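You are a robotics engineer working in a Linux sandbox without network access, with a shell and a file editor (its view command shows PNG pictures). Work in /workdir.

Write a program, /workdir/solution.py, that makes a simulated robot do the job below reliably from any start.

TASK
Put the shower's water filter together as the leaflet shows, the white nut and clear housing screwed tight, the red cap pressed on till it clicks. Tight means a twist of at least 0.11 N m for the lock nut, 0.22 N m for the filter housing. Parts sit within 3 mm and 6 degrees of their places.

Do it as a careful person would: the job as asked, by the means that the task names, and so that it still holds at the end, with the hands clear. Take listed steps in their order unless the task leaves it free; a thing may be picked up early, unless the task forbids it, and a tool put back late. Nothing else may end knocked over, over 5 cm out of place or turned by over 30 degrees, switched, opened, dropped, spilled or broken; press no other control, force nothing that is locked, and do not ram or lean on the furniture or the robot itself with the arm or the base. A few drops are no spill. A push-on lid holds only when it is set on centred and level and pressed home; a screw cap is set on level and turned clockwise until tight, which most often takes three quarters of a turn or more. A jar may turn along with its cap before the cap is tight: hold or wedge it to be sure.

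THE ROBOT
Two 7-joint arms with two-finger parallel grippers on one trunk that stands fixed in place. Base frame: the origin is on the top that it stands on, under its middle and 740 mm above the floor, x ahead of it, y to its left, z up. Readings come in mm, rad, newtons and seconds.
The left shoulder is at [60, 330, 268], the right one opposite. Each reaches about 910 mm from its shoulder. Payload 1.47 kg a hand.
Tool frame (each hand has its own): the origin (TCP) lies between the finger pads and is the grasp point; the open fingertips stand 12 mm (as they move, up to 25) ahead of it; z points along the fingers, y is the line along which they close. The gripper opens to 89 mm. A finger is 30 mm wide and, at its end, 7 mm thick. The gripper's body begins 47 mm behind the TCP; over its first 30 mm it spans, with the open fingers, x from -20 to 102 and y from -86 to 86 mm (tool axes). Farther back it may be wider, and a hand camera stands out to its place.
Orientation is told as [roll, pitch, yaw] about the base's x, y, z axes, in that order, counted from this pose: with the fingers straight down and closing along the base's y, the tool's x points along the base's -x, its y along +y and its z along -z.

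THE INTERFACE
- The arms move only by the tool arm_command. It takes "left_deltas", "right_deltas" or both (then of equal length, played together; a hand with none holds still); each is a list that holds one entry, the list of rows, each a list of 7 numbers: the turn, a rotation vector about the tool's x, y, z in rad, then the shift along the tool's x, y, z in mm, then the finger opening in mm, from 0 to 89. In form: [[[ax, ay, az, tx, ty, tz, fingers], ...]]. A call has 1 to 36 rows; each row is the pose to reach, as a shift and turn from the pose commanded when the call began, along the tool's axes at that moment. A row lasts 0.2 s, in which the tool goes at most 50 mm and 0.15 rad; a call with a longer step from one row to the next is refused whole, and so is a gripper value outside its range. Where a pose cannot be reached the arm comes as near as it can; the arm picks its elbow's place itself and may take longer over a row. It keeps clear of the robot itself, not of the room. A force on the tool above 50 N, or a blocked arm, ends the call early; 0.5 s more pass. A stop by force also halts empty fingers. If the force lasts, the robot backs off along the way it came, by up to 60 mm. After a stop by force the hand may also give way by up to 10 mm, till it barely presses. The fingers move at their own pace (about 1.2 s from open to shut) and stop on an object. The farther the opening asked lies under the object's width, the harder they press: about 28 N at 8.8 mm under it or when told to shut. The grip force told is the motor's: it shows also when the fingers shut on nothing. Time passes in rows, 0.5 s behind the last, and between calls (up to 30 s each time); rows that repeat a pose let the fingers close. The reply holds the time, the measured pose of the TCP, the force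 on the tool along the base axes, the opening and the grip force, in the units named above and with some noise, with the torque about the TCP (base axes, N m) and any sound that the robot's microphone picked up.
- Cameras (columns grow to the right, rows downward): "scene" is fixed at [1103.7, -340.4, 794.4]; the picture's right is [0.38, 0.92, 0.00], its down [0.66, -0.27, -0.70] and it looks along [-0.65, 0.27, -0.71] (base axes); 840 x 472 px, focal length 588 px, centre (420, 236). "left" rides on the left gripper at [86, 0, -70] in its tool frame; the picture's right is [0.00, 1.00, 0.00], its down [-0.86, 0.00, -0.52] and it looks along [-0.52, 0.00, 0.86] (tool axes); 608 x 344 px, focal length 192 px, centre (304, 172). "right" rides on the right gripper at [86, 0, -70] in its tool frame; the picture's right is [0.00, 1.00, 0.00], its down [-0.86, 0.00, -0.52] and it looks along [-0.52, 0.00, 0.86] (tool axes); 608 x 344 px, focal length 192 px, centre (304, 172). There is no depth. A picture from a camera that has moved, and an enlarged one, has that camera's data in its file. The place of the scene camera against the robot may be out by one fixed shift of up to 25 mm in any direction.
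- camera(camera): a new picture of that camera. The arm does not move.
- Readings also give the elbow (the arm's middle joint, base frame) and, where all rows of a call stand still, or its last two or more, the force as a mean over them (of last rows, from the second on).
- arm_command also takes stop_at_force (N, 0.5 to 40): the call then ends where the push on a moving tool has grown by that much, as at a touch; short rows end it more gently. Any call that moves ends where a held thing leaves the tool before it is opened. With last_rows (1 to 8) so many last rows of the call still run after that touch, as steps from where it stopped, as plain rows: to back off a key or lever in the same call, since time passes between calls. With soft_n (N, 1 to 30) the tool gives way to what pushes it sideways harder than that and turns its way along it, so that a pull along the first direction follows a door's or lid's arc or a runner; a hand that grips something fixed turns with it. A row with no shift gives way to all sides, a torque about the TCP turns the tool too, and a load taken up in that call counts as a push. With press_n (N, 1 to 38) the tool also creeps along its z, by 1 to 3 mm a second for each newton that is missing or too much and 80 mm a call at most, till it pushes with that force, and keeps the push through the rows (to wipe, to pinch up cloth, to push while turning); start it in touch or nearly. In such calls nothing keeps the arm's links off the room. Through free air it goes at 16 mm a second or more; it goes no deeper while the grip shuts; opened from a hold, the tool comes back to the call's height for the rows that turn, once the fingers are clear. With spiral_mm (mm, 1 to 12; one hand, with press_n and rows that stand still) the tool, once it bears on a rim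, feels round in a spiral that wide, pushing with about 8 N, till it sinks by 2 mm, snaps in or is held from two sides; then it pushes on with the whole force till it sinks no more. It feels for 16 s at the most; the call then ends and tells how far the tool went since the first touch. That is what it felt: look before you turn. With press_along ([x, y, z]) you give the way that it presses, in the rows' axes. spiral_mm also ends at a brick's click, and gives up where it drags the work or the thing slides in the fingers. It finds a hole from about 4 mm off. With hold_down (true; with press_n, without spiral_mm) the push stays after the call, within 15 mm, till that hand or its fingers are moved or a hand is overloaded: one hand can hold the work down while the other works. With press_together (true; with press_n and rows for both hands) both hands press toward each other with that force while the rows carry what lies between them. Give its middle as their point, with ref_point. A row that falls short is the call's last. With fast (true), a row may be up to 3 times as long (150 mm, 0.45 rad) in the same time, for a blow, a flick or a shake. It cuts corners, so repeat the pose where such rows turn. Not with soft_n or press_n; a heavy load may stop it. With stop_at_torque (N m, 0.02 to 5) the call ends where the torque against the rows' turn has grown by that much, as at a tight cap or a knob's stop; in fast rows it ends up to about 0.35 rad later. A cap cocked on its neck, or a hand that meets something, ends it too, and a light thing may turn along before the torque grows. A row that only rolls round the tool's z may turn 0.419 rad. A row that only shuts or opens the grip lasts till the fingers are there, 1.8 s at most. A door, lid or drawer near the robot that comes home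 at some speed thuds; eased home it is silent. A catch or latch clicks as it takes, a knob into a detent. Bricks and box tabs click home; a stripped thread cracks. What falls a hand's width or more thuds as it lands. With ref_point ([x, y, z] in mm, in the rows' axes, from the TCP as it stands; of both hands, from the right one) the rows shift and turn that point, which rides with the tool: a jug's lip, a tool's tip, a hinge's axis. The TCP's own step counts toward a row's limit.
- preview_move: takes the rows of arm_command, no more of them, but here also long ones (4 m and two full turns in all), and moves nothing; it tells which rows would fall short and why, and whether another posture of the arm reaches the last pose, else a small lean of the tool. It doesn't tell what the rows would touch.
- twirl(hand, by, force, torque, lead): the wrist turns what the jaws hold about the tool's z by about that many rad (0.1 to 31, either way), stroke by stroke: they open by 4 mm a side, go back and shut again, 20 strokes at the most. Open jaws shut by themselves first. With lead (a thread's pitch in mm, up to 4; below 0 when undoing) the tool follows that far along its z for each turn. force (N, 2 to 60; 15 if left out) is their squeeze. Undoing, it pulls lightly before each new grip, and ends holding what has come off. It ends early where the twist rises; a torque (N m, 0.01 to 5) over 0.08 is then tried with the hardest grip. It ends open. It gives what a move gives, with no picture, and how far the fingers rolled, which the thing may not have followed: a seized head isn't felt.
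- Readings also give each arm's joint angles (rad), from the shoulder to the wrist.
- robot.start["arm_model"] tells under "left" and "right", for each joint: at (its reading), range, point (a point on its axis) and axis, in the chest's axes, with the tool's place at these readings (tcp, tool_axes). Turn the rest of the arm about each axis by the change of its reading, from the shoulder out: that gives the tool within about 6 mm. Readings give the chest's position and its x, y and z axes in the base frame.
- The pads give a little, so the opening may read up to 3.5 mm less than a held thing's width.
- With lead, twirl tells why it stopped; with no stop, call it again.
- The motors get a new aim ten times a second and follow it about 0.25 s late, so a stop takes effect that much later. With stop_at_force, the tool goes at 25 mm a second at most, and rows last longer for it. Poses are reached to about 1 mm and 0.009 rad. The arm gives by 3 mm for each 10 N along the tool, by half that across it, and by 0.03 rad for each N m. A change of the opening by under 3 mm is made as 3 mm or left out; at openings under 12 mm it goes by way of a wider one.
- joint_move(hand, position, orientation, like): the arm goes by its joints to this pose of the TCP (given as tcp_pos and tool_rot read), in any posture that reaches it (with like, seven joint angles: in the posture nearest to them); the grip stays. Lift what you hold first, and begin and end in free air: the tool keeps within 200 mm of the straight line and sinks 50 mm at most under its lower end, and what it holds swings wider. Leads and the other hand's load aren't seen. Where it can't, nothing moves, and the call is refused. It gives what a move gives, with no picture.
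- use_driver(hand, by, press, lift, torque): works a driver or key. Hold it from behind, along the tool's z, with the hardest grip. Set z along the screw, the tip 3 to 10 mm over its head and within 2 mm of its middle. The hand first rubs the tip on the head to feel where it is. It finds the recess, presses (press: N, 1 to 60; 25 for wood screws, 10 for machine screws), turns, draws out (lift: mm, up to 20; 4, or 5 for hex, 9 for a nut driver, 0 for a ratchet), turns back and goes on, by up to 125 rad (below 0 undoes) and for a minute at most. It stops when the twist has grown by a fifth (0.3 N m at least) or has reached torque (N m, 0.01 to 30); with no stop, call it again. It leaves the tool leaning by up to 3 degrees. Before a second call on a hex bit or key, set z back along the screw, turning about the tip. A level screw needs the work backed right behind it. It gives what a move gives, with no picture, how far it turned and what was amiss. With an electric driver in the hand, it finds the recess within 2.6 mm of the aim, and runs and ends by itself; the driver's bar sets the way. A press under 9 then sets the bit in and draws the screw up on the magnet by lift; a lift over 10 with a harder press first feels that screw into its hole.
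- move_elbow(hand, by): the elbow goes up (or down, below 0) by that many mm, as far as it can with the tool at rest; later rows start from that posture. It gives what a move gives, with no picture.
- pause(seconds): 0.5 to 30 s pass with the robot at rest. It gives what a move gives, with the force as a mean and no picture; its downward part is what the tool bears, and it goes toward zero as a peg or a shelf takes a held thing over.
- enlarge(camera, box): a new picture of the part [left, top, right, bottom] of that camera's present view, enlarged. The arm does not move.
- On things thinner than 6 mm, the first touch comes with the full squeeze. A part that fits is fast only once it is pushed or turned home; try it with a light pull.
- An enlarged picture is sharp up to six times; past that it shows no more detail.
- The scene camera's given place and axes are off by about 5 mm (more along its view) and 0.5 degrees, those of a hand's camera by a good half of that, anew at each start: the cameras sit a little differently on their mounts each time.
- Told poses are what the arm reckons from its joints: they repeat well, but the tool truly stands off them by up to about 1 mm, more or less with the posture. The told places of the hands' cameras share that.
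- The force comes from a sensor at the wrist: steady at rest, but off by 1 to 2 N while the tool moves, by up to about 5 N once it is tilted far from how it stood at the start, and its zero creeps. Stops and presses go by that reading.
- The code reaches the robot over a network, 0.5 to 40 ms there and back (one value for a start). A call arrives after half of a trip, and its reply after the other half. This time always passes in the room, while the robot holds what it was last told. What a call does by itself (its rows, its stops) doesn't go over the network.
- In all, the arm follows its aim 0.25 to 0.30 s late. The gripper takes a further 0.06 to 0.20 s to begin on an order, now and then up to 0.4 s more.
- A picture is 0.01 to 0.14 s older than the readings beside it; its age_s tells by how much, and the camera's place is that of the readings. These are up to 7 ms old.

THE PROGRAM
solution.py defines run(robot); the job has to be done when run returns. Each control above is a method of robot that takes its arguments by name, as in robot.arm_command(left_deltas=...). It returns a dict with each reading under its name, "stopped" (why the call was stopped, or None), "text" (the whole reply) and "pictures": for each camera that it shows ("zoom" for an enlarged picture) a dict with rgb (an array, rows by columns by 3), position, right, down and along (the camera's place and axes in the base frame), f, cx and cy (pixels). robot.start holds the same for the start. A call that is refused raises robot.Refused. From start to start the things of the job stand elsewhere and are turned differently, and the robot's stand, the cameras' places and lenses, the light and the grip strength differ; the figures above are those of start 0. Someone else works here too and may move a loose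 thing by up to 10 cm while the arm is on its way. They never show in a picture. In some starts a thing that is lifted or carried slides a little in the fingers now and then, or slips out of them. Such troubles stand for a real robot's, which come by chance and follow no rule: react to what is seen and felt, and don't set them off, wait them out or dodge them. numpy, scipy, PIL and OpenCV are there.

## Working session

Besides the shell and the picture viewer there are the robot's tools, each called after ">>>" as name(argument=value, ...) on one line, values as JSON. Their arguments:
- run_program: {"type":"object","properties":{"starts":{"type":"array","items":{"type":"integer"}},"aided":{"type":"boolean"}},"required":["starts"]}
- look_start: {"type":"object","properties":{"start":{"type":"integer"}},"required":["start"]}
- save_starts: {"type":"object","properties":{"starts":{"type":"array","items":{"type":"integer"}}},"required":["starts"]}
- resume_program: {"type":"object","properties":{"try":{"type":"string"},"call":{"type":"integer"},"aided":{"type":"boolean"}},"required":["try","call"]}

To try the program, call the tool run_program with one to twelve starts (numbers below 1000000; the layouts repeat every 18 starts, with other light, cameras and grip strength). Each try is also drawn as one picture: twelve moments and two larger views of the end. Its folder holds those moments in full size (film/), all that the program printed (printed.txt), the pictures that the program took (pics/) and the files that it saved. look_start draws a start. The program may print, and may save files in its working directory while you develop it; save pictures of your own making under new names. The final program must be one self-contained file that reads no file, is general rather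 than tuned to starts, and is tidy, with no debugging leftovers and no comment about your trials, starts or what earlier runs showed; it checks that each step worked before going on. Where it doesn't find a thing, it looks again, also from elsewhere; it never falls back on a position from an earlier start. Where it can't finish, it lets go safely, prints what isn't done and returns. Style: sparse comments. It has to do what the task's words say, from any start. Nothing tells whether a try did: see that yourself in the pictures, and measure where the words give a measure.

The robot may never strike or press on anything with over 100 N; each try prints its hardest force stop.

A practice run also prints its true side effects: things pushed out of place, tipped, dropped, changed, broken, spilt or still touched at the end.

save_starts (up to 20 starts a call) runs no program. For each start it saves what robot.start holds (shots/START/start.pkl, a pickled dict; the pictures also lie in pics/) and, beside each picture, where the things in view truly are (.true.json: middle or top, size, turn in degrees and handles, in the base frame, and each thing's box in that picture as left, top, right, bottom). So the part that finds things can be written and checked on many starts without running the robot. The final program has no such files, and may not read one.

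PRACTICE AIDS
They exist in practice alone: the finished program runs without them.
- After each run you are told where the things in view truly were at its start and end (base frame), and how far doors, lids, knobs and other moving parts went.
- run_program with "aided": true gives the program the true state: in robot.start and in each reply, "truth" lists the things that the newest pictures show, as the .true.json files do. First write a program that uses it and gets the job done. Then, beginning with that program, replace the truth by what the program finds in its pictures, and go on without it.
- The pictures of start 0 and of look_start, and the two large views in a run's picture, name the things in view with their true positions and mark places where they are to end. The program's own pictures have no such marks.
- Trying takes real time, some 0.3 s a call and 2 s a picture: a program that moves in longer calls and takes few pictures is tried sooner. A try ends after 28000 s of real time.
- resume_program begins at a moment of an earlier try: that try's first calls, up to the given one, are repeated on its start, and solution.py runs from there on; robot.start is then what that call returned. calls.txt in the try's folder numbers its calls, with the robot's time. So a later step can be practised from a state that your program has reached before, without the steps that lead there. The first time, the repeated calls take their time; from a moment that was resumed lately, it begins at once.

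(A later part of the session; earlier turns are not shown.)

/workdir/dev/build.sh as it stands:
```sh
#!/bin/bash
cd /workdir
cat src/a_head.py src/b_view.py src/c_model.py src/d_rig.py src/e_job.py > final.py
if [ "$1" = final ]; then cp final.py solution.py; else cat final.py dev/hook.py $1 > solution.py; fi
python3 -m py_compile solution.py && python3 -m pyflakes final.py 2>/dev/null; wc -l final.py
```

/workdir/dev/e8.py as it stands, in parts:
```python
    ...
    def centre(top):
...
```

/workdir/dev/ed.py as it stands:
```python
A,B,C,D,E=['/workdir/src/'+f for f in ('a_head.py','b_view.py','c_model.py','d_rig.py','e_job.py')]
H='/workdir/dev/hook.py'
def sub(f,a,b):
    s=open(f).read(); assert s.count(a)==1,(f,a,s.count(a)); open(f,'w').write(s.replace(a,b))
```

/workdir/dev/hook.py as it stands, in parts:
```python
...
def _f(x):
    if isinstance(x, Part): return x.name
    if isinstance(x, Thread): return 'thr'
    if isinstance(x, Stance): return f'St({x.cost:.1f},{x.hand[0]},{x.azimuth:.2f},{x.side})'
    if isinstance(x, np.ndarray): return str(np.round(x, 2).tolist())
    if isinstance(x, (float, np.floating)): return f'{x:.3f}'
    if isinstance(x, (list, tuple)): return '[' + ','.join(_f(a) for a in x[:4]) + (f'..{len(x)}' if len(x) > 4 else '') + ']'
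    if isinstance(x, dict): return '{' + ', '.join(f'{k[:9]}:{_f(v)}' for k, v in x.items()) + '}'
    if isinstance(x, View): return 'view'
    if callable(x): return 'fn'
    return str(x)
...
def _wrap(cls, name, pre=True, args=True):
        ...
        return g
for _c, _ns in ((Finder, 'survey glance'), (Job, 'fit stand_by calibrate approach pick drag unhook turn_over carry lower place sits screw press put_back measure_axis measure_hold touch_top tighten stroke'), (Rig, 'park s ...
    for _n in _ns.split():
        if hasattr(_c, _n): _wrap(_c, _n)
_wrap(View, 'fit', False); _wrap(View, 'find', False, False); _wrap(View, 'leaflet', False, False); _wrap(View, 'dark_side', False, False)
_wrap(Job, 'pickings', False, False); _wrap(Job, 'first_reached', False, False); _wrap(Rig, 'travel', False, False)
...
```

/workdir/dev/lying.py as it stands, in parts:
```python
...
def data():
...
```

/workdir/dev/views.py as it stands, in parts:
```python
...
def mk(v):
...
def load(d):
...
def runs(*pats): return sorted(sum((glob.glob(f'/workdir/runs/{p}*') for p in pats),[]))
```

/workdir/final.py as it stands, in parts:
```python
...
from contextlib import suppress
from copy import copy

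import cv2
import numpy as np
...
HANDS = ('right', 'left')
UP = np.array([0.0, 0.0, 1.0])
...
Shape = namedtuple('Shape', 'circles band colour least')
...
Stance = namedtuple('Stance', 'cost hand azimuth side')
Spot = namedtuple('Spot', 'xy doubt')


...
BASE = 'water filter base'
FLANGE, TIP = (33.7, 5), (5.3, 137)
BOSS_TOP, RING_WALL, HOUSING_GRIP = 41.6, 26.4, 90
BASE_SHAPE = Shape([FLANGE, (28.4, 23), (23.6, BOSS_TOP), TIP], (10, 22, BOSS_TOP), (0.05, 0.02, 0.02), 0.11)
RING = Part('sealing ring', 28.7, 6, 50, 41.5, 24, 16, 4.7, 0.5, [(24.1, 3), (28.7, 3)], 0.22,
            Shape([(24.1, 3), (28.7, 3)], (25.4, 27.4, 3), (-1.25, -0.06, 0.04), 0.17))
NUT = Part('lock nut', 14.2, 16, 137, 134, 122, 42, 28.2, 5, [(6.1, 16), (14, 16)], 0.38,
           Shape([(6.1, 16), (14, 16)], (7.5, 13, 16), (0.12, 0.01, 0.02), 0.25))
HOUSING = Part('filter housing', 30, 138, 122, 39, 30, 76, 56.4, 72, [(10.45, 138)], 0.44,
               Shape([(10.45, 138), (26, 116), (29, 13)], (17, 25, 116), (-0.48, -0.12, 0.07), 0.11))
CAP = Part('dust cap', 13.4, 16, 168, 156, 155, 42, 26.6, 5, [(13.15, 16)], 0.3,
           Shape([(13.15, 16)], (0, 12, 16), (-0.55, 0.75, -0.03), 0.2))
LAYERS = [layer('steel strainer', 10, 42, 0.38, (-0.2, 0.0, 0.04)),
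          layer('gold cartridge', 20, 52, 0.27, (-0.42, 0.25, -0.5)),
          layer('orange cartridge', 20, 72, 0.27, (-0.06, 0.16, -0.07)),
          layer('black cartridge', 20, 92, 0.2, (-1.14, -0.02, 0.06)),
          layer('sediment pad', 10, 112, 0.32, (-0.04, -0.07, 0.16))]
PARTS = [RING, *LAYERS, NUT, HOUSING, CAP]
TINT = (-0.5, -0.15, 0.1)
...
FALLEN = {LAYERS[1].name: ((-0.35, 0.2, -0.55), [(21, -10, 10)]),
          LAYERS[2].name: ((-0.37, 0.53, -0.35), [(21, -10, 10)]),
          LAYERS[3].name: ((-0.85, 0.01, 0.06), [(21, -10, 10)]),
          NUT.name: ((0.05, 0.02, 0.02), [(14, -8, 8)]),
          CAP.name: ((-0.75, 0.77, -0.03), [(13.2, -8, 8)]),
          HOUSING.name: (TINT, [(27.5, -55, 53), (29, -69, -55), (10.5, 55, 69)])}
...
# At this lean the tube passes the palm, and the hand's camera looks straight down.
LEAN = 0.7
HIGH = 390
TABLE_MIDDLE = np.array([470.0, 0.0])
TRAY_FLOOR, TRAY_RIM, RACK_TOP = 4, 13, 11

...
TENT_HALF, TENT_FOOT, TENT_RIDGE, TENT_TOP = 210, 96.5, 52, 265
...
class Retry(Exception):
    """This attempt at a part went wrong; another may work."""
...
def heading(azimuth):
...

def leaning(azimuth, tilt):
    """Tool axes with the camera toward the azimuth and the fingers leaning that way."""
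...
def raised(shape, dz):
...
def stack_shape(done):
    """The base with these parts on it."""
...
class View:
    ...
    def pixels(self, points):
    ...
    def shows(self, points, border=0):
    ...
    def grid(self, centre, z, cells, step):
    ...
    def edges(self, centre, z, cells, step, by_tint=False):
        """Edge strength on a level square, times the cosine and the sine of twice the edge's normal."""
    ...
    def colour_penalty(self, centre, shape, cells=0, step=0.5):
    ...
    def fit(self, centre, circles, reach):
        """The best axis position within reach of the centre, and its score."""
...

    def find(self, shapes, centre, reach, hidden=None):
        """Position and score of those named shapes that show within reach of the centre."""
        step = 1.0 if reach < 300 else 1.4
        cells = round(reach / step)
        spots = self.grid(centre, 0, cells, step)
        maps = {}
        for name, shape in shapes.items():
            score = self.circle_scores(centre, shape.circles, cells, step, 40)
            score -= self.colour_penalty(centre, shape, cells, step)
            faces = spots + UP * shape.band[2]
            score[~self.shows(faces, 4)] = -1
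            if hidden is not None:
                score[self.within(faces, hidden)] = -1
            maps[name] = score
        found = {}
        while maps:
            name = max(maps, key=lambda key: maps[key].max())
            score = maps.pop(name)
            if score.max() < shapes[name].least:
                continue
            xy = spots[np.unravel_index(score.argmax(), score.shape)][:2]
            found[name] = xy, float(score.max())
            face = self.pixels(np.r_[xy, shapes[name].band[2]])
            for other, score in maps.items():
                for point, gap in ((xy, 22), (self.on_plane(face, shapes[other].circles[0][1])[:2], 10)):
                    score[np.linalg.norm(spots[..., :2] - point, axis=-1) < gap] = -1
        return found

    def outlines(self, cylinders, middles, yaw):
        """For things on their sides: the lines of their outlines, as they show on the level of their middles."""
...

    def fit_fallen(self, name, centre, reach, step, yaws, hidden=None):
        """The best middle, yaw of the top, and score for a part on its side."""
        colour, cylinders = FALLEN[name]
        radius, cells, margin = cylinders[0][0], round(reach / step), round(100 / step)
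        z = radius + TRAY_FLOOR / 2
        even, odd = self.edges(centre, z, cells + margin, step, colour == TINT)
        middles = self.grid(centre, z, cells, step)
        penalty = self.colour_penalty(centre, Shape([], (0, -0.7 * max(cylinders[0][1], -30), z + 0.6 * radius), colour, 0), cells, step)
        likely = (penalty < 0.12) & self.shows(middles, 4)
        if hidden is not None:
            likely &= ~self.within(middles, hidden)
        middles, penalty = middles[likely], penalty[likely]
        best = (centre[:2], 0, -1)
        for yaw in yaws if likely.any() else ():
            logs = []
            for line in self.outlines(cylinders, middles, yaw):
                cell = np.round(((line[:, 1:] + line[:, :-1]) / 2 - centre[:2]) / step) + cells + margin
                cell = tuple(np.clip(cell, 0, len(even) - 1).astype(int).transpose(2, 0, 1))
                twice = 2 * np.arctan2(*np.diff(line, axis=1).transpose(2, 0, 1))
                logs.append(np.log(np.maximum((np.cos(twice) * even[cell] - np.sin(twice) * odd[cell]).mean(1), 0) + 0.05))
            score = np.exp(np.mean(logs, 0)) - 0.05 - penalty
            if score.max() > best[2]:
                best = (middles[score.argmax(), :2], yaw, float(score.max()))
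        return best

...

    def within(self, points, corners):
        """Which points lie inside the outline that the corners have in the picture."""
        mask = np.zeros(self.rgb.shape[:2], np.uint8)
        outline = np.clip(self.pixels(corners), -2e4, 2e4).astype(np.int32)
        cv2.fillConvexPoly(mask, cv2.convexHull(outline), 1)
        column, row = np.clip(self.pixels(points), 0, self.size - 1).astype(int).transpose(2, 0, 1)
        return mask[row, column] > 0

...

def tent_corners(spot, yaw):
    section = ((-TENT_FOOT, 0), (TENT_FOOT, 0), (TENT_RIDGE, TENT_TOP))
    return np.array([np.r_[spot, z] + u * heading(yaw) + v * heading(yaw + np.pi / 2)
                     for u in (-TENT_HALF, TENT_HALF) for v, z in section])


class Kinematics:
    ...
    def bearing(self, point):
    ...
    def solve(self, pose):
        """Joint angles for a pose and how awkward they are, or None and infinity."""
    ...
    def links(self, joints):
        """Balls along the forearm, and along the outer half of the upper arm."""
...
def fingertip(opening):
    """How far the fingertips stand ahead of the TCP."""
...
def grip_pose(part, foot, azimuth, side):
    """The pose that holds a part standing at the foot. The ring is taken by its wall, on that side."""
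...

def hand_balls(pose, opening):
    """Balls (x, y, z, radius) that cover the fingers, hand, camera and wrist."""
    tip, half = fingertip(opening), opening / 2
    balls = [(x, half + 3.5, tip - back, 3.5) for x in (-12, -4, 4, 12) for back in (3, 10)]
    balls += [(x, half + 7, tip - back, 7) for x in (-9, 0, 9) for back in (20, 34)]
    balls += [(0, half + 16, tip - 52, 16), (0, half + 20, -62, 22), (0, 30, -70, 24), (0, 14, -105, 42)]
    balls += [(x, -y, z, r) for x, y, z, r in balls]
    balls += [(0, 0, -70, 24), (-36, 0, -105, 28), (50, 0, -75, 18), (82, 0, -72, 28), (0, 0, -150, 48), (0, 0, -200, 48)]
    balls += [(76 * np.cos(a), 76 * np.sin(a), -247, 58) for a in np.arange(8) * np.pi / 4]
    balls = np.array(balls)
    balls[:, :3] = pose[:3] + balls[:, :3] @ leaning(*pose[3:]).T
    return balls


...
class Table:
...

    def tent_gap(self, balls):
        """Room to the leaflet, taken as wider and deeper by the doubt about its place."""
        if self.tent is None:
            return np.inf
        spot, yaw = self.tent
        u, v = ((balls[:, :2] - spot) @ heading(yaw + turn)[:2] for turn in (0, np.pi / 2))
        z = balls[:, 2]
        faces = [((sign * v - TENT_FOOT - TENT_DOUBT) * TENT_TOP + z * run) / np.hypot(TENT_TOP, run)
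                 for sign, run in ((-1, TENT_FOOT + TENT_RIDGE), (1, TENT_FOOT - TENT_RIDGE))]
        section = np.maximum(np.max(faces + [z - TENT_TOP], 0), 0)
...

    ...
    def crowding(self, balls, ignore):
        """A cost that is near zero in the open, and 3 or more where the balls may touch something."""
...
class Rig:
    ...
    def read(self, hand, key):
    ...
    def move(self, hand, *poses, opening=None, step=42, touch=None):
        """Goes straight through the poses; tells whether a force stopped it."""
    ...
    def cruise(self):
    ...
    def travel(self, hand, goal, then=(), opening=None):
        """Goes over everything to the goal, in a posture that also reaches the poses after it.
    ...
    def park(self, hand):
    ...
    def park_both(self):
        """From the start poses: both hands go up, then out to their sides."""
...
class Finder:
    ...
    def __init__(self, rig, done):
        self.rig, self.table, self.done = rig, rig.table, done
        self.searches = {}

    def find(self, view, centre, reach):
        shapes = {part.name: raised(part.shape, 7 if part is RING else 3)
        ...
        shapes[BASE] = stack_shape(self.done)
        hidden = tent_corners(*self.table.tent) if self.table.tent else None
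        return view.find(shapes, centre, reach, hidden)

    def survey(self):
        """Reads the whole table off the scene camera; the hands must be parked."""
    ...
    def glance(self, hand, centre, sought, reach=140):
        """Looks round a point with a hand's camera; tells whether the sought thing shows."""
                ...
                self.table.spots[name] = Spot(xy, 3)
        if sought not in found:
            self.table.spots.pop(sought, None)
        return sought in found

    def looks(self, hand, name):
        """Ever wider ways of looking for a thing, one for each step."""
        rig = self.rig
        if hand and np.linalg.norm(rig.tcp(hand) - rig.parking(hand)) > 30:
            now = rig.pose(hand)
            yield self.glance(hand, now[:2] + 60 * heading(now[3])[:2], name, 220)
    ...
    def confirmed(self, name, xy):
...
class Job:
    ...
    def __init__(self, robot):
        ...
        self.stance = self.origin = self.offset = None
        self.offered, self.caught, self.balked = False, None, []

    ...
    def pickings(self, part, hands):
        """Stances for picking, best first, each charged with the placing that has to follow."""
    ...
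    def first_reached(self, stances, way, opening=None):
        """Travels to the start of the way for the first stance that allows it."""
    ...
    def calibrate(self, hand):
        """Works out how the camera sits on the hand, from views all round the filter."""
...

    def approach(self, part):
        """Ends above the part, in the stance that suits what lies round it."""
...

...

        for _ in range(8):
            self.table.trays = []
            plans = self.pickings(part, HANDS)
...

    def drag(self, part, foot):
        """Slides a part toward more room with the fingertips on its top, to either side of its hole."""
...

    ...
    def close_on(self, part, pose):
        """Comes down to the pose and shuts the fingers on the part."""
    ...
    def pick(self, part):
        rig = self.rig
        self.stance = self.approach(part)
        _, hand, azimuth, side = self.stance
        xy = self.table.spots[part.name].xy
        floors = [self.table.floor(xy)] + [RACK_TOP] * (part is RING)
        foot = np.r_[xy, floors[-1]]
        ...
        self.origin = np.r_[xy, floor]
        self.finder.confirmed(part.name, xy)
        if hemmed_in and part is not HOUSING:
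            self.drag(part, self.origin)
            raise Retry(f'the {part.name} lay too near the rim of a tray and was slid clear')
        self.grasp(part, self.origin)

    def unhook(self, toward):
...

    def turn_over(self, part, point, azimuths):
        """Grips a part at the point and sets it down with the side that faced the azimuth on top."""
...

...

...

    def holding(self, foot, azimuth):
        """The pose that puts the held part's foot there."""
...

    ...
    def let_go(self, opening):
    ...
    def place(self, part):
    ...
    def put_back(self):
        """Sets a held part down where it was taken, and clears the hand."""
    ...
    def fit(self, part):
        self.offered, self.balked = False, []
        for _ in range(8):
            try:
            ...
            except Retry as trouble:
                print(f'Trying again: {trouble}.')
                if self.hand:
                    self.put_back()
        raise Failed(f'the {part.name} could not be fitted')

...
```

```bash
cd /workdir; cat dev/views.py dev/t20.py; python3 -c "
import json,glob
for s in range(18):
    d=json.load(open(glob.glob(f'shots/{s}/pics/*scene.true.json')[0]))
    things=d if isinstance(d,list) else d.get('things')
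    print(s,[(t['name'],[round(v) for v in t['centre']],t.get('size'),t.get('top_z')) for t in things if not any(k in t['name'] for k in ('tray','base','rack','leaf','hous','cartr','strai','nut','cap','pad','ring'))])
"; nproc
```

```text
import sys,re,glob,pickle; sys.path.insert(0,'/workdir')
from final import *
def mk(v):
    w=View.__new__(View); w.rgb=cv2.imdecode(v['jpg'],1); w.place=v['place']; w.axes=v['axes']; w.f=v['f']; w.centre=v['centre']; w.white=v['white']; w.size=np.array(w.rgb.shape[1::-1]); return w
def load(d):
    V={v['pic']:v for v in pickle.load(open(d+'/V.pkl','rb'))}; st=[]; cur=None; out=[]; last=None
    for l in open(d+'/log.txt'):
        m=re.match(r' *[\d.]+ #\d+ ( *)(\S+) ?(.*)',l)
        if not m: continue
        dep,w,rest=len(m.group(1)),m.group(2),m.group(3)
        if w=='fit' and dep==0: cur=[p for p in PARTS if p.name==rest.strip()][0]
        if w in('glance','calibrate','pick','sits','measure_axis','measure_hold','survey'): ctx=w
        if w=='<-' and rest.startswith('approach'): ctx='pick'
        if w=='<-' and rest.startswith('stand_by'): ctx='calibrate'
        if w=='.' and rest.startswith('pic '):
            n=int(rest.split()[1]); last=None
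            if n in V: last=dict(V[n],ctx=ctx,part=cur,truth={},run=d); out.append(last)
        if w=='truth' and last:
            name=rest.split(' [')[0]; last['truth'][name]=list(map(float,re.findall(r'-?\d+\.?\d*',rest)))
    return out
def runs(*pats): return sorted(sum((glob.glob(f'/workdir/runs/{p}*') for p in pats),[]))
from lying import *
import time
V=pickle.load(open('/workdir/runs/030_start55/V.pkl','rb')); c=np.array([665,-154,33.])
L=[(v,c) for v in V if v['pic']>67]+[(v,np.array(v['t']['centre'])) for v in data()[-2:]]
for v,c in L:
    w=mk(v); t0=time.time(); xy,yaw,sc=w.find_fallen(HOUSING.name,v['point'],200)
    x2=w.fit_fallen(HOUSING.name,c,12 if v['camera']!='scene' else 40,1.5,np.arange(0,6.28,.05)) if w.shows(c,20) else (c[:2],0,0)
    print(v['pic'],v['camera'],abs(c-v['point'])[:2].max()<200,np.round(xy-c[:2]),round(yaw,2),round(sc,2),round(time.time()-t0,1),'| at truth',np.round(x2[0]-c[:2]),round(x2[1],2),round(x2[2],2))
0 [('small red t-shirt', [296, 146, 11], None, 34.0)]
1 [('small red t-shirt', [296, 146, 11], None, 34.0)]
2 [('small red t-shirt', [204, -154, 11], None, 34.0)]
3 [('small red t-shirt', [296, 146, 11], None, 34.0)]
4 [('small red t-shirt', [296, 146, 11], None, 34.0)]
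5 [('small red t-shirt', [296, 146, 11], None, 34.0)]
6 [('small red t-shirt', [296, 146, 11], None, 34.0)]
7 [('small red t-shirt', [296, 146, 11], None, 34.0)]
8 [('small red t-shirt', [296, 146, 11], None, 34.0)]
9 [('small red t-shirt', [296, 146, 11], None, 34.0)]
10 [('small red t-shirt', [296, 146, 11], None, 34.0)]
11 [('small red t-shirt', [296, 146, 11], None, 34.0)]
12 [('small red t-shirt', [204, -54, 11], None, 34.0)]
13 [('small red t-shirt', [296, 146, 11], None, 34.0)]
14 [('small red t-shirt', [296, 146, 11], None, 34.0)]
15 [('small red t-shirt', [296, 146, 11], None, 34.0)]
16 [('small red t-shirt', [296, 146, 11], None, 34.0)]
17 [('small red t-shirt', [204, -154, 11], None, 34.0)]
2
```

```bash
cd /workdir; cp -r src /tmp/src_before_fallen; cat > /tmp/p.py <<'E'
from ed import *
import re
sub(A,"""Spot = namedtuple('Spot', 'xy doubt')
""","""# yaw: for a part on its side, the direction of its top.
Spot = namedtuple('Spot', 'xy doubt yaw', defaults=[None])
""")
sub(A,"BOSS_TOP, RING_WALL, HOUSING_GRIP = 41.6, 26.4, 90","BOSS_TOP, RING_WALL, CAP_BORE = 41.6, 26.4, 10.6")

s=open(B).read()
i=s.index("    def fit_fallen("); j=s.index("    def within(")
s=s[:i]+'''    def fit_fallen(self, name, centre, reach, step, yaws, allowed):
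        """The best middle, yaw of the top, and score for a part on its side."""
        colour, cylinders = FALLEN[name]
        radius, start, _ = cylinders[0]
        cells, margin, z = round(reach / step), round(100 / step), radius + TRAY_FLOOR / 2
        even, odd = self.edges(centre, z, cells + margin, step, colour == TINT)
        back = Shape([], (0, 0.7 * min(-start, 30), z + 0.6 * radius), colour, 0)
        middles, penalty = self.grid(centre, z, cells, step), self.colour_penalty(centre, back, cells, step)
        likely = (penalty < 0.12) & self.shows(middles, 4) & allowed(middles)
        middles, penalty = middles[likely], penalty[likely]
        best = (centre[:2], 0, -1)
        for yaw in yaws if likely.any() else ():
            logs = []
            for line in self.outlines(cylinders, middles, yaw):
                cell = np.round(((line[:, 1:] + line[:, :-1]) / 2 - centre[:2]) / step) + cells + margin
                cell = tuple(np.clip(cell, 0, len(even) - 1).astype(int).transpose(2, 0, 1))
                twice = 2 * np.arctan2(*np.diff(line, axis=1).transpose(2, 0, 1))
                strength = (np.cos(twice) * even[cell] - np.sin(twice) * odd[cell]).mean(1)
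                logs.append(np.log(np.maximum(strength, 0) + 0.05))
            score = np.exp(np.mean(logs, 0)) - 0.05 - penalty
            if score.max() > best[2]:
                best = (middles[score.argmax(), :2], yaw, float(score.max()))
        return best

    def find_fallen(self, name, centre, reach, hidden, others):
        """The same, searched for away from the other things."""
        def allowed(points):
            clear = [np.linalg.norm(points[..., :2] - xy, axis=-1) > 25 for xy in others]
            return np.all([~self.within(points, hidden), *clear], 0)

        step, yaws = (3.5, np.arange(0, 2 * np.pi, 0.09)) if name == HOUSING.name else (2, np.arange(0, np.pi, 0.13))
        xy, yaw, _ = self.fit_fallen(name, centre, reach, step, yaws, allowed)
        return self.fit_fallen(name, xy, 6, 1, yaw + np.linspace(-0.12, 0.12, 13), allowed)

'''+s[j:]
open(B,'w').write(s)
sub(B,"""        outline = np.clip(self.pixels(corners), -2e4, 2e4).astype(np.int32)
        cv2.fillConvexPoly(mask, cv2.convexHull(outline), 1)
""","""        if len(corners):
            outline = np.clip(self.pixels(corners), -2e4, 2e4).astype(np.int32)
            cv2.fillConvexPoly(mask, cv2.convexHull(outline), 1)
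""")
sub(B,"def find(self, shapes, centre, reach, hidden=None):","def find(self, shapes, centre, reach, hidden):")
sub(B,"""            score[~self.shows(faces, 4)] = -1
            if hidden is not None:
                score[self.within(faces, hidden)] = -1
""","""            score[~self.shows(faces, 4) | self.within(faces, hidden)] = -1
""")
s=open(B).read(); i=s.index("def tent_corners("); open(B,'w').write(s[:i])
sub(C,'''    def tent_gap(self, balls):''','''    def tent_corners(self):
        if self.tent is None:
            return []
        spot, yaw = self.tent
        section = ((-TENT_FOOT, 0), (TENT_FOOT, 0), (TENT_RIDGE, TENT_TOP))
        return [np.r_[spot, z] + u * heading(yaw) + v * heading(yaw + np.pi / 2)
                for u in (-TENT_HALF, TENT_HALF) for v, z in section]

    def tent_gap(self, balls):''')
sub(C,'''def hand_balls(pose, opening):''','''def pinch_pose(part, point, azimuth, tilt):
    """The pose that has that point of a part between the fingers' ends."""
    return np.r_[point - (fingertip(part.width) - 7) * leaning(azimuth, tilt)[:, 2], azimuth, tilt]


def hand_balls(pose, opening):''')

sub(E,"""        self.searches = {}
""","""        self.searches = {}
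        self.upset = False
""")
sub(E,"""        hidden = tent_corners(*self.table.tent) if self.table.tent else None
        return view.find(shapes, centre, reach, hidden)
""","""        return view.find(shapes, centre, reach, self.table.tent_corners())
""")
sub(E,"""        if sought not in found:
            self.table.spots.pop(sought, None)
        return sought in found
""","""        if sought not in found:
            self.table.spots.pop(sought, None)
        if self.upset and sought in FALLEN:
            others = [xy for name, (xy, _) in found.items() if name != sought]
            xy, yaw, score = view.find_fallen(sought, centre, reach, self.table.tent_corners(), others)
            if score > found.get(sought, (None, 0.1 if sought == HOUSING.name else 0.2))[1]:
                self.table.spots[sought] = Spot(xy, 3, yaw)
        return sought in self.table.spots
""")

s=open(E).read()
i=s.index("    def approach("); j=s.index("    def drag(")
s=s[:i]+'''    def hover(self, part, plans, back, opening):
        """Goes above the part, and that far back from it, in the best stance that can be reached."""
        foot = np.r_[self.table.spots[part.name].xy, TRAY_FLOOR]

        def way(stance):
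            grip = grip_pose(part, foot, stance.azimuth, stance.side)
            return [np.r_[grip[:2] - back * heading(stance.azimuth)[:2], self.rig.cruise(), grip[3:]], grip]

        return self.first_reached(plans, way, opening)

    def approach(self, part):
        """Finds the part from close by, with the hand that suits it best."""
        rig = self.rig
        for _ in range(8):
            self.table.trays = []
            plans = self.pickings(part, HANDS)
            if plans and plans[0].hand not in rig.mount_error:
                self.calibrate(plans[0].hand)
            xy = self.finder.spot(self.hand, part.name)
            hand = self.hover(part, plans, 45, 89).hand
            if hand not in rig.mount_error:
                self.calibrate(hand)
            elif self.finder.glance(hand, xy, part.name) and np.linalg.norm(self.table.spots[part.name].xy - xy) < 60:
                return self.table.spots[part.name]
        raise Retry(f'the {part.name} was not where it seemed to be')

'''+s[j:]
i=s.index("    def turn_over("); j=s.index("    def holding(")
s=s[:i]+'''    def ease_to(self, part, options, opening=None):
        """Goes to just above the roomiest of the poses, which come with a cost and with balls for a load."""
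        rig, hand, ranked = self.rig, self.hand, []
        for pose, cost, load in options:
            joints, awkward = rig.arms[hand].solve(pose)
            if joints is not None:
                balls = np.vstack([hand_balls(pose, part.opening + 6), rig.arms[hand].links(joints)[0], *load])
                ranked.append((cost + 0.5 * awkward + self.table.crowding(balls, part.name), tuple(pose)))
        for _, pose in sorted(ranked)[:8]:
            near, above = (np.array(pose) + [0, 0, up, 0, 0] for up in (70, part.radius + 12))
            if rig.travel(hand, np.r_[pose[:2], rig.cruise(), pose[3], max(pose[4], 0.35)], [near, pose], opening):
                if rig.move(hand, near) or rig.move(hand, above, step=10, touch=5):
                    raise Retry(f'the hand met something while turning the {part.name} over')
                return np.array(pose)
        raise Retry(f'no way to turn the {part.name} over was found')

    def turn_over(self, part, middle, azimuths):
        """Gives a part a quarter turn that brings the side facing one of the azimuths on top.

        Where the arm cannot take it for that, it is laid down at a better angle instead."""
        rig, hand, floor = self.rig, self.hand, self.table.floor(middle[:2])
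        lever, upright = (21, 1.22) if part is HOUSING else (5, 1.02)
        grip = self.ease_to(part, [(pinch_pose(part, middle + lever * heading(azimuth), azimuth, tilt), cost, [])
                                   for azimuth in azimuths for tilt, cost in ((BACKWARD, 0), (0.35, 4))], part.opening + 6)
        self.stance, self.origin, self.offset = Stance(0, hand, grip[3], 0), np.r_[middle[:2], floor], np.zeros(3)
        self.close_on(part, grip)
        rig.move(hand, grip + [0, 0, 70, 0, 0], np.r_[grip[:2], rig.cruise(), grip[3], LEAN])

        stands = grip[4] == BACKWARD
        tilt, z = (upright, floor + part.height / 2 + lever) if stands else (grip[4], middle[2])
        options = []
        for far, count in ((0, 1), (45, 6), (90, 9)):
            for way, azimuth in product(np.arange(count) * 2 * np.pi / count, np.arange(-np.pi, np.pi, 0.4)):
                point = np.r_[middle[:2], z] + far * heading(way)
                axis = leaning(azimuth, tilt - grip[4])[:, 0]
                load = [np.r_[point + share * part.height * axis, part.radius + 6] for share in (-0.5, -0.15, 0.2)]
                later = 0 if stands else rig.arms[hand].solve(pinch_pose(part, point, azimuth, BACKWARD))[1]
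                if later < np.inf:
                    options.append((pinch_pose(part, point, azimuth, tilt), far / 100 + later, load))
        release = self.ease_to(part, options)
        rig.move(hand, release - [0, 0, 10, 0, 0], step=2, touch=2)
        self.table.spots[part.name] = Spot(release[:2], 5)
        self.let_go(part.opening + 6)

'''+s[j:]
open(E,'w').write(s)
sub(E,"""        self.stance = self.approach(part)
        _, hand, azimuth, side = self.stance
        xy = self.table.spots[part.name].xy
""","""        xy, _, yaw = self.approach(part)
        if yaw is not None:
            tops = [yaw] if part is HOUSING else [yaw, yaw + np.pi]
            self.turn_over(part, np.r_[xy, self.table.floor(xy) + part.width / 2], tops)
            raise Retry(f'the {part.name} lay on its side')
        self.stance = self.hover(part, self.pickings(part, [self.hand]), 0, part.opening)
        _, hand, azimuth, side = self.stance
""")
sub(E,"""        for _ in range(8):
            try:""","""        for _ in range(12):
            try:""")
sub(E,"""                print(f'Trying again: {trouble}.')
""","""                print(f'Trying again: {trouble}.')
                self.finder.upset = True
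""")
sub(A,"from copy import copy\n","from copy import copy\nfrom itertools import product\n")
sub(A,"""LEAN = 0.7
""","""LEAN = 0.7
# The farthest lean the other way that keeps that camera off the table.
BACKWARD = -0.35
""")
E
cd dev && PYTHONPATH=. python3 /tmp/p.py; cd ..; dev/build.sh
cat > dev/t22.py <<'E'
# upright parts: does the fallen detector outscore the upright one?
from views import *
import time
for d in runs('030'):
    for v in load(d):
        p=v['part']
        if v['ctx']!='glance' or p is None or p.name not in FALLEN or v['camera']=='scene': continue
        w=mk(v); done=PARTS[:PARTS.index(p)]
        shapes={q.name:raised(q.shape,7 if q is RING else 3) for q in PARTS if q not in done}; shapes[BASE]=stack_shape(done)
        reach=140 if w.f>300 else 220
        f=w.find(shapes,v['point'][:2],reach,[])
        t0=time.time(); xy,yaw,sc=w.find_fallen(p.name,v['point'][:2],reach,[],[a for n,(a,_) in f.items() if n!=p.name])
        u=f.get(p.name)
        print(d[-7:],v['pic'],p.name[:6],'up',None if u is None else round(u[1],2),'fallen',round(sc,2),'dist',None if u is None else round(np.linalg.norm(u[0]-xy)),round(time.time()-t0,1),'<<<' if sc>(u[1] if u else .1 if p is HOUSING else .2)-0.05 else '')
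E
cd dev; python3 t22.py | sort -k3,3 -s
```

```text
1363 final.py
start38 40 black  up 0.35 fallen 0.18 dist 8 0.2 
start39 35 black  up 0.35 fallen 0.17 dist 11 0.1 
start44 41 black  up 0.41 fallen 0.18 dist 7 0.1 
start45 35 black  up 0.4 fallen 0.23 dist 10 0.1 
start48 45 black  up 0.38 fallen 0.24 dist 10 0.1 
start49 35 black  up 0.36 fallen 0.22 dist 8 0.1 
start50 41 black  up 0.4 fallen 0.23 dist 13 0.1 
start52 35 black  up 0.38 fallen 0.24 dist 9 0.1 
start54 35 black  up 0.41 fallen 0.23 dist 11 0.1 
start55 41 black  up 0.37 fallen 0.19 dist 8 0.1 
start66 43 black  up 0.37 fallen 0.17 dist 10 0.1 
start38 62 dust c up 0.42 fallen 0.17 dist 4 0.0 
start39 63 dust c up 0.37 fallen 0.12 dist 4 0.0 
start44 69 dust c up 0.43 fallen 0.15 dist 3 0.0 
start45 69 dust c up 0.42 fallen 0.14 dist 3 0.0 
start48 73 dust c up 0.32 fallen 0.35 dist 156 0.0 <<<
start49 59 dust c up 0.42 fallen 0.13 dist 4 0.0 
start50 63 dust c up 0.41 fallen 0.14 dist 3 0.0 
start52 57 dust c up 0.42 fallen 0.15 dist 4 0.0 
start54 57 dust c up 0.44 fallen 0.14 dist 5 0.0 
start66 67 dust c up 0.4 fallen 0.38 dist 157 0.0 <<<
start38 57 filter up 0.16 fallen 0.02 dist 20 0.2 
start39 52 filter up None fallen -0.01 dist None 0.1 
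start39 53 filter up None fallen -0.01 dist None 0.1 
start39 58 filter up 0.15 fallen -0.0 dist 29 0.1 
start44 58 filter up 0.17 fallen -0.01 dist 18 0.1 
start44 64 filter up 0.17 fallen -0.02 dist 32 0.1 
start45 52 filter up 0.15 fallen -0.0 dist 33 0.2 
start45 58 filter up 0.18 fallen 0.01 dist 25 0.2 
start45 64 filter up 0.16 fallen 0.0 dist 34 0.2 
start48 62 filter up None fallen -1 dist None 0.0 
start48 68 filter up 0.16 fallen -1 dist 3 0.0 
start49 54 filter up 0.15 fallen -0.01 dist 30 0.1 
start50 58 filter up 0.18 fallen -0.03 dist 19 0.1 
start52 52 filter up 0.14 fallen -0.0 dist 31 0.1 
start54 52 filter up 0.15 fallen 0.0 dist 32 0.2 
start55 66 filter up 0.12 fallen -0.02 dist 33 0.1 
start55 68 filter up None fallen 0.13 dist None 0.3 <<<
start55 73 filter up None fallen 0.17 dist None 0.2 <<<
start55 74 filter up None fallen 0.22 dist None 0.3 <<<
start55 75 filter up None fallen 0.18 dist None 0.3 <<<
start55 76 filter up None fallen 0.15 dist None 0.2 <<<
start55 77 filter up None fallen -1 dist None 0.0 
start55 78 filter up None fallen 0.04 dist None 0.1 
start55 79 filter up None fallen -1 dist None 0.0 
start55 80 filter up None fallen 0.19 dist None 0.4 <<<
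start55 81 filter up None fallen -1 dist None 0.0 
start55 82 filter up None fallen 0.08 dist None 0.2 <<<
start66 62 filter up 0.15 fallen -1 dist 2 0.0 
start38 23 gold c up 0.58 fallen 0.2 dist 8 0.0 
start39 23 gold c up 0.38 fallen 0.15 dist 5 0.0 
start44 29 gold c up 0.43 fallen 0.19 dist 8 0.0 
start45 23 gold c up 0.59 fallen 0.25 dist 10 0.0 
start48 33 gold c up 0.54 fallen 0.25 dist 5 0.0 
start49 23 gold c up 0.56 fallen 0.21 dist 6 0.0 
start50 29 gold c up 0.57 fallen 0.26 dist 11 0.0 
start52 23 gold c up 0.42 fallen 0.18 dist 6 0.0 
start54 23 gold c up 0.59 fallen 0.23 dist 7 0.0 
start55 29 gold c up 0.52 fallen 0.27 dist 9 0.0 
start66 29 gold c up 0.5 fallen 0.22 dist 6 0.0 
start66 31 gold c up 0.48 fallen 0.2 dist 11 0.0 
start38 52 lock n up 0.66 fallen 0.23 dist 4 0.6 
start39 47 lock n up 0.62 fallen 0.18 dist 8 0.6 
start44 53 lock n up 0.69 fallen 0.17 dist 8 0.6 
start45 47 lock n up 0.68 fallen 0.16 dist 9 0.6 
start48 57 lock n up 0.58 fallen 0.15 dist 143 0.5 
start49 49 lock n up 0.68 fallen 0.15 dist 9 0.6 
start50 53 lock n up 0.65 fallen 0.21 dist 8 0.5 
start52 47 lock n up 0.68 fallen 0.18 dist 8 0.6 
start54 47 lock n up 0.7 fallen 0.18 dist 8 0.6 
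start55 61 lock n up 0.63 fallen 0.17 dist 7 0.5 
start66 55 lock n up 0.67 fallen 0.14 dist 9 0.6 
start66 57 lock n up 0.68 fallen 0.2 dist 9 0.6 
start38 29 orange up 0.63 fallen -1 dist 1 0.0 
start38 31 orange up 0.57 fallen 0.06 dist 203 0.2 
start38 32 orange up 0.61 fallen -1 dist 0 0.0 
start38 34 orange up 0.59 fallen -1 dist 56 0.0 
start39 29 orange up 0.56 fallen -1 dist 1 0.0 
start44 35 orange up 0.63 fallen -1 dist 1 0.0 
start45 29 orange up 0.63 fallen -1 dist 1 0.0 
start48 39 orange up 0.59 fallen -1 dist 1 0.0 
start49 29 orange up 0.6 fallen -1 dist 0 0.0 
start50 35 orange up 0.62 fallen -1 dist 0 0.0 
start52 29 orange up 0.61 fallen -1 dist 1 0.0 
start54 29 orange up 0.64 fallen -1 dist 1 0.0 
start55 35 orange up 0.59 fallen -1 dist 0 0.0 
start66 37 orange up 0.57 fallen -1 dist 0 0.0 
```

```bash
cd /workdir; cat > dev/t23.py <<'E'
from lying import *
for v in data():
    t=v['t']; w=mk(v); c=np.array(t['centre']); reach=140 if w.f>300 else 220
    p=[q for q in PARTS if q.name==t['name']][0]; done=PARTS[:PARTS.index(p)]
    shapes={q.name:raised(q.shape,7 if q is RING else 3) for q in PARTS}; shapes[BASE]=stack_shape([])
    f=w.find(shapes,v['point'][:2],reach,[])
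    xy,yaw,sc=w.find_fallen(p.name,v['point'][:2],reach,[],[a for n,(a,_) in f.items() if n!=p.name])
    u=f.get(p.name)
    bore=w.fit(u[0],[(CAP_BORE,20)],3)[1] if u and p is CAP else 0
    print(t['name'][:6],v['run'][-7:],'tilt',t['tilt'],'up',None if u is None else (round(u[1],2),round(np.linalg.norm(u[0]-c[:2]))),'fallen',round(sc,2),round(np.linalg.norm(xy-c[:2])),'mistaken',[(n[:6],round(s,2)) for n,(a,s) in f.items() if n!=p.name and np.linalg.norm(a-c[:2])<30],round(bore,2))
E
cd dev; python3 t23.py | sort -s -k1,1; grep -h "leaflet ->" ../runs/030_start48/log.txt ../runs/030_start66/log.txt
```

```text
black  start14 tilt 90 up None fallen 0.46 2 mistaken [] 0
black  start14 tilt 90 up (0.24, 5) fallen 0.54 2 mistaken [('filter', 0.11)] 0
black  _start4 tilt 90 up (0.19, 2) fallen 0.53 2 mistaken [] 0
black  _start4 tilt 90 up (0.24, 5) fallen 0.52 1 mistaken [] 0
black  start45 tilt 90 up (0.24, 3) fallen 0.53 0 mistaken [] 0
black  start48 tilt 90 up None fallen 0.23 2 mistaken [] 0
black  start48 tilt 90 up None fallen 0.4 1 mistaken [] 0
dust c start14 tilt 180 up (0.25, 4) fallen 0.14 3 mistaken [] 0.7
dust c start14 tilt 180 up (0.3, 3) fallen 0.33 246 mistaken [] 0.55
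dust c _start4 tilt 0 up (0.46, 2) fallen 0.17 3 mistaken [] 0.23
dust c _start4 tilt 0 up (0.37, 2) fallen 0.27 0 mistaken [] 0.23
dust c start45 tilt 89 up None fallen 0.47 0 mistaken [] 0
dust c start45 tilt 89 up (0.23, 255) fallen 0.37 1 mistaken [] 0.29
filter start48 tilt 95 up None fallen 0.19 2 mistaken [] 0
filter start48 tilt 95 up None fallen 0.16 4 mistaken [] 0
gold c _start4 tilt 90 up None fallen 0.39 1 mistaken [] 0
gold c _start4 tilt 90 up None fallen 0.33 1 mistaken [] 0
gold c start48 tilt 90 up None fallen 0.39 3 mistaken [] 0
gold c start48 tilt 90 up None fallen 0.29 2 mistaken [] 0
lock n start14 tilt 90 up None fallen 0.54 2 mistaken [] 0
lock n start14 tilt 90 up None fallen 0.34 1 mistaken [] 0
lock n _start4 tilt 90 up None fallen 0.48 3 mistaken [] 0
lock n _start4 tilt 90 up None fallen 0.34 2 mistaken [] 0
lock n start45 tilt 90 up None fallen 0.52 0 mistaken [] 0
lock n start45 tilt 90 up None fallen 0.34 1 mistaken [] 0
lock n start48 tilt 90 up None fallen 0.49 1 mistaken [] 0
lock n start48 tilt 90 up None fallen 0.4 0 mistaken [] 0
orange start14 tilt 180 up (0.61, 1) fallen -0.02 25 mistaken [] 0
orange start14 tilt 180 up (0.58, 2) fallen 0.12 7 mistaken [] 0
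orange _start4 tilt 90 up None fallen 0.48 2 mistaken [] 0
orange _start4 tilt 90 up None fallen 0.33 1 mistaken [] 0
orange start48 tilt 90 up None fallen 0.38 1 mistaken [] 0
orange start48 tilt 90 up None fallen 0.23 1 mistaken [] 0
   4.2 #2  leaflet -> [[236.0, 312.0],1.360,1.248]
   4.2 #6  leaflet -> [[236.0, 312.0],1.360,1.246]
   3.6 #2  leaflet -> [[248.0, 264.0],1.400,1.342]
```

```bash
cd /workdir; cat > /tmp/p.py <<'E'
from ed import *
sub(E,"""            tops = [yaw] if part is HOUSING else [yaw, yaw + np.pi]
""","""            ends = [end for end in (yaw, yaw + np.pi) if self.laid is None or np.cos(end - self.laid) >= 0]
            tops = [yaw] if part is HOUSING else ends
""")
sub(E,"""        self.finder.confirmed(part.name, xy)
        if hemmed_in""","""        self.finder.confirmed(part.name, xy)
        if part is CAP and view.fit(xy, [(CAP_BORE, floor + part.height)], 1.2)[1] > 0.45:
            rig.move(hand, np.r_[above[:2], rig.cruise(), above[3:]])
            self.turn_over(part, self.origin + 14 * UP, np.arange(12) * np.pi / 6)
            raise Retry(f'the {part.name} lay upside down')
        if hemmed_in""")
sub(E,"""        self.table.spots[part.name] = Spot(release[:2], 5)
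""","""        self.table.spots[part.name], self.laid = Spot(release[:2], 5), release[3]
""")
sub(E,"""        self.offered, self.balked = False, []
        for""","""        self.offered, self.laid, self.balked = False, None, []
        for""")
sub(E,"""        self.offered, self.caught, self.balked = False, None, []""","""        self.offered, self.caught, self.laid, self.balked = False, None, None, []""")
sub(H,"pick drag unhook turn_over","pick drag unhook turn_over ease_to")
sub(H,"_wrap(View, 'leaflet', False, False);","_wrap(View, 'leaflet', False, False); _wrap(View, 'find_fallen', False, False);")
sub(H,"""    if callable(x): return 'fn'""","""    if isinstance(x, Spot): return 'Spot' + _f(list(x))
    if callable(x): return 'fn'""")
sub(H,"""        if hasattr(_c, _n): _wrap(_c, _n)""","""        if hasattr(_c, _n): _wrap(_c, _n, args=_n != 'ease_to')""")
E
cd dev && PYTHONPATH=. python3 /tmp/p.py; cd ..
cat > dev/x4.py <<'E'

def _tr(job, part, tag):
    job.rig.robot.camera(camera='scene'); job.rig.robot.camera(camera=job.hand)
    t = _T[part.name]; print(' ', tag, part.name, t['centre'], 'yaw', t['yaw'], 'tilt', t['tilt'], 't', _S['t'])
def _DEV(job):
    rig = job.rig
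    rig.park_both(); job.finder.survey()
    rng = np.random.default_rng(int(abs(rig.first['scene'].place[0]) * 1000))
    for part in (LAYERS[int(rng.integers(1, 4))], NUT, CAP, HOUSING):
        job.balked = []; job.laid = None
        try:
            xy = job.approach(part).xy; fl = job.table.floor(xy); b = rig.arms[job.hand].bearing(xy)
            if part is HOUSING:
                a = b + rng.choice([-1, 1]) * 2.2
                job.turn_over(part, np.r_[xy, fl + 90] - 21 * heading(a), [a])
            else:
                job.turn_over(part, np.r_[xy, fl + 14], b + np.arange(8) * np.pi / 4)
        except Retry as e:
            print('setup', part.name, e); job.put_back()
        _tr(job, part, 'toppled')
        job.finder.upset = True; job.laid = None
        for _ in range(7):
            try:
                job.pick(part); break
            except Retry as e:
                print('   ', e); job.put_back(); _tr(job, part, '   now')
            except Failed as e:
                print('FAILED', e); break
        job.put_back(); _tr(job, part, 'end')
    rig.park('right'); rig.park('left')
E
dev/build.sh dev/x4.py
```

```text
1368 final.py
```

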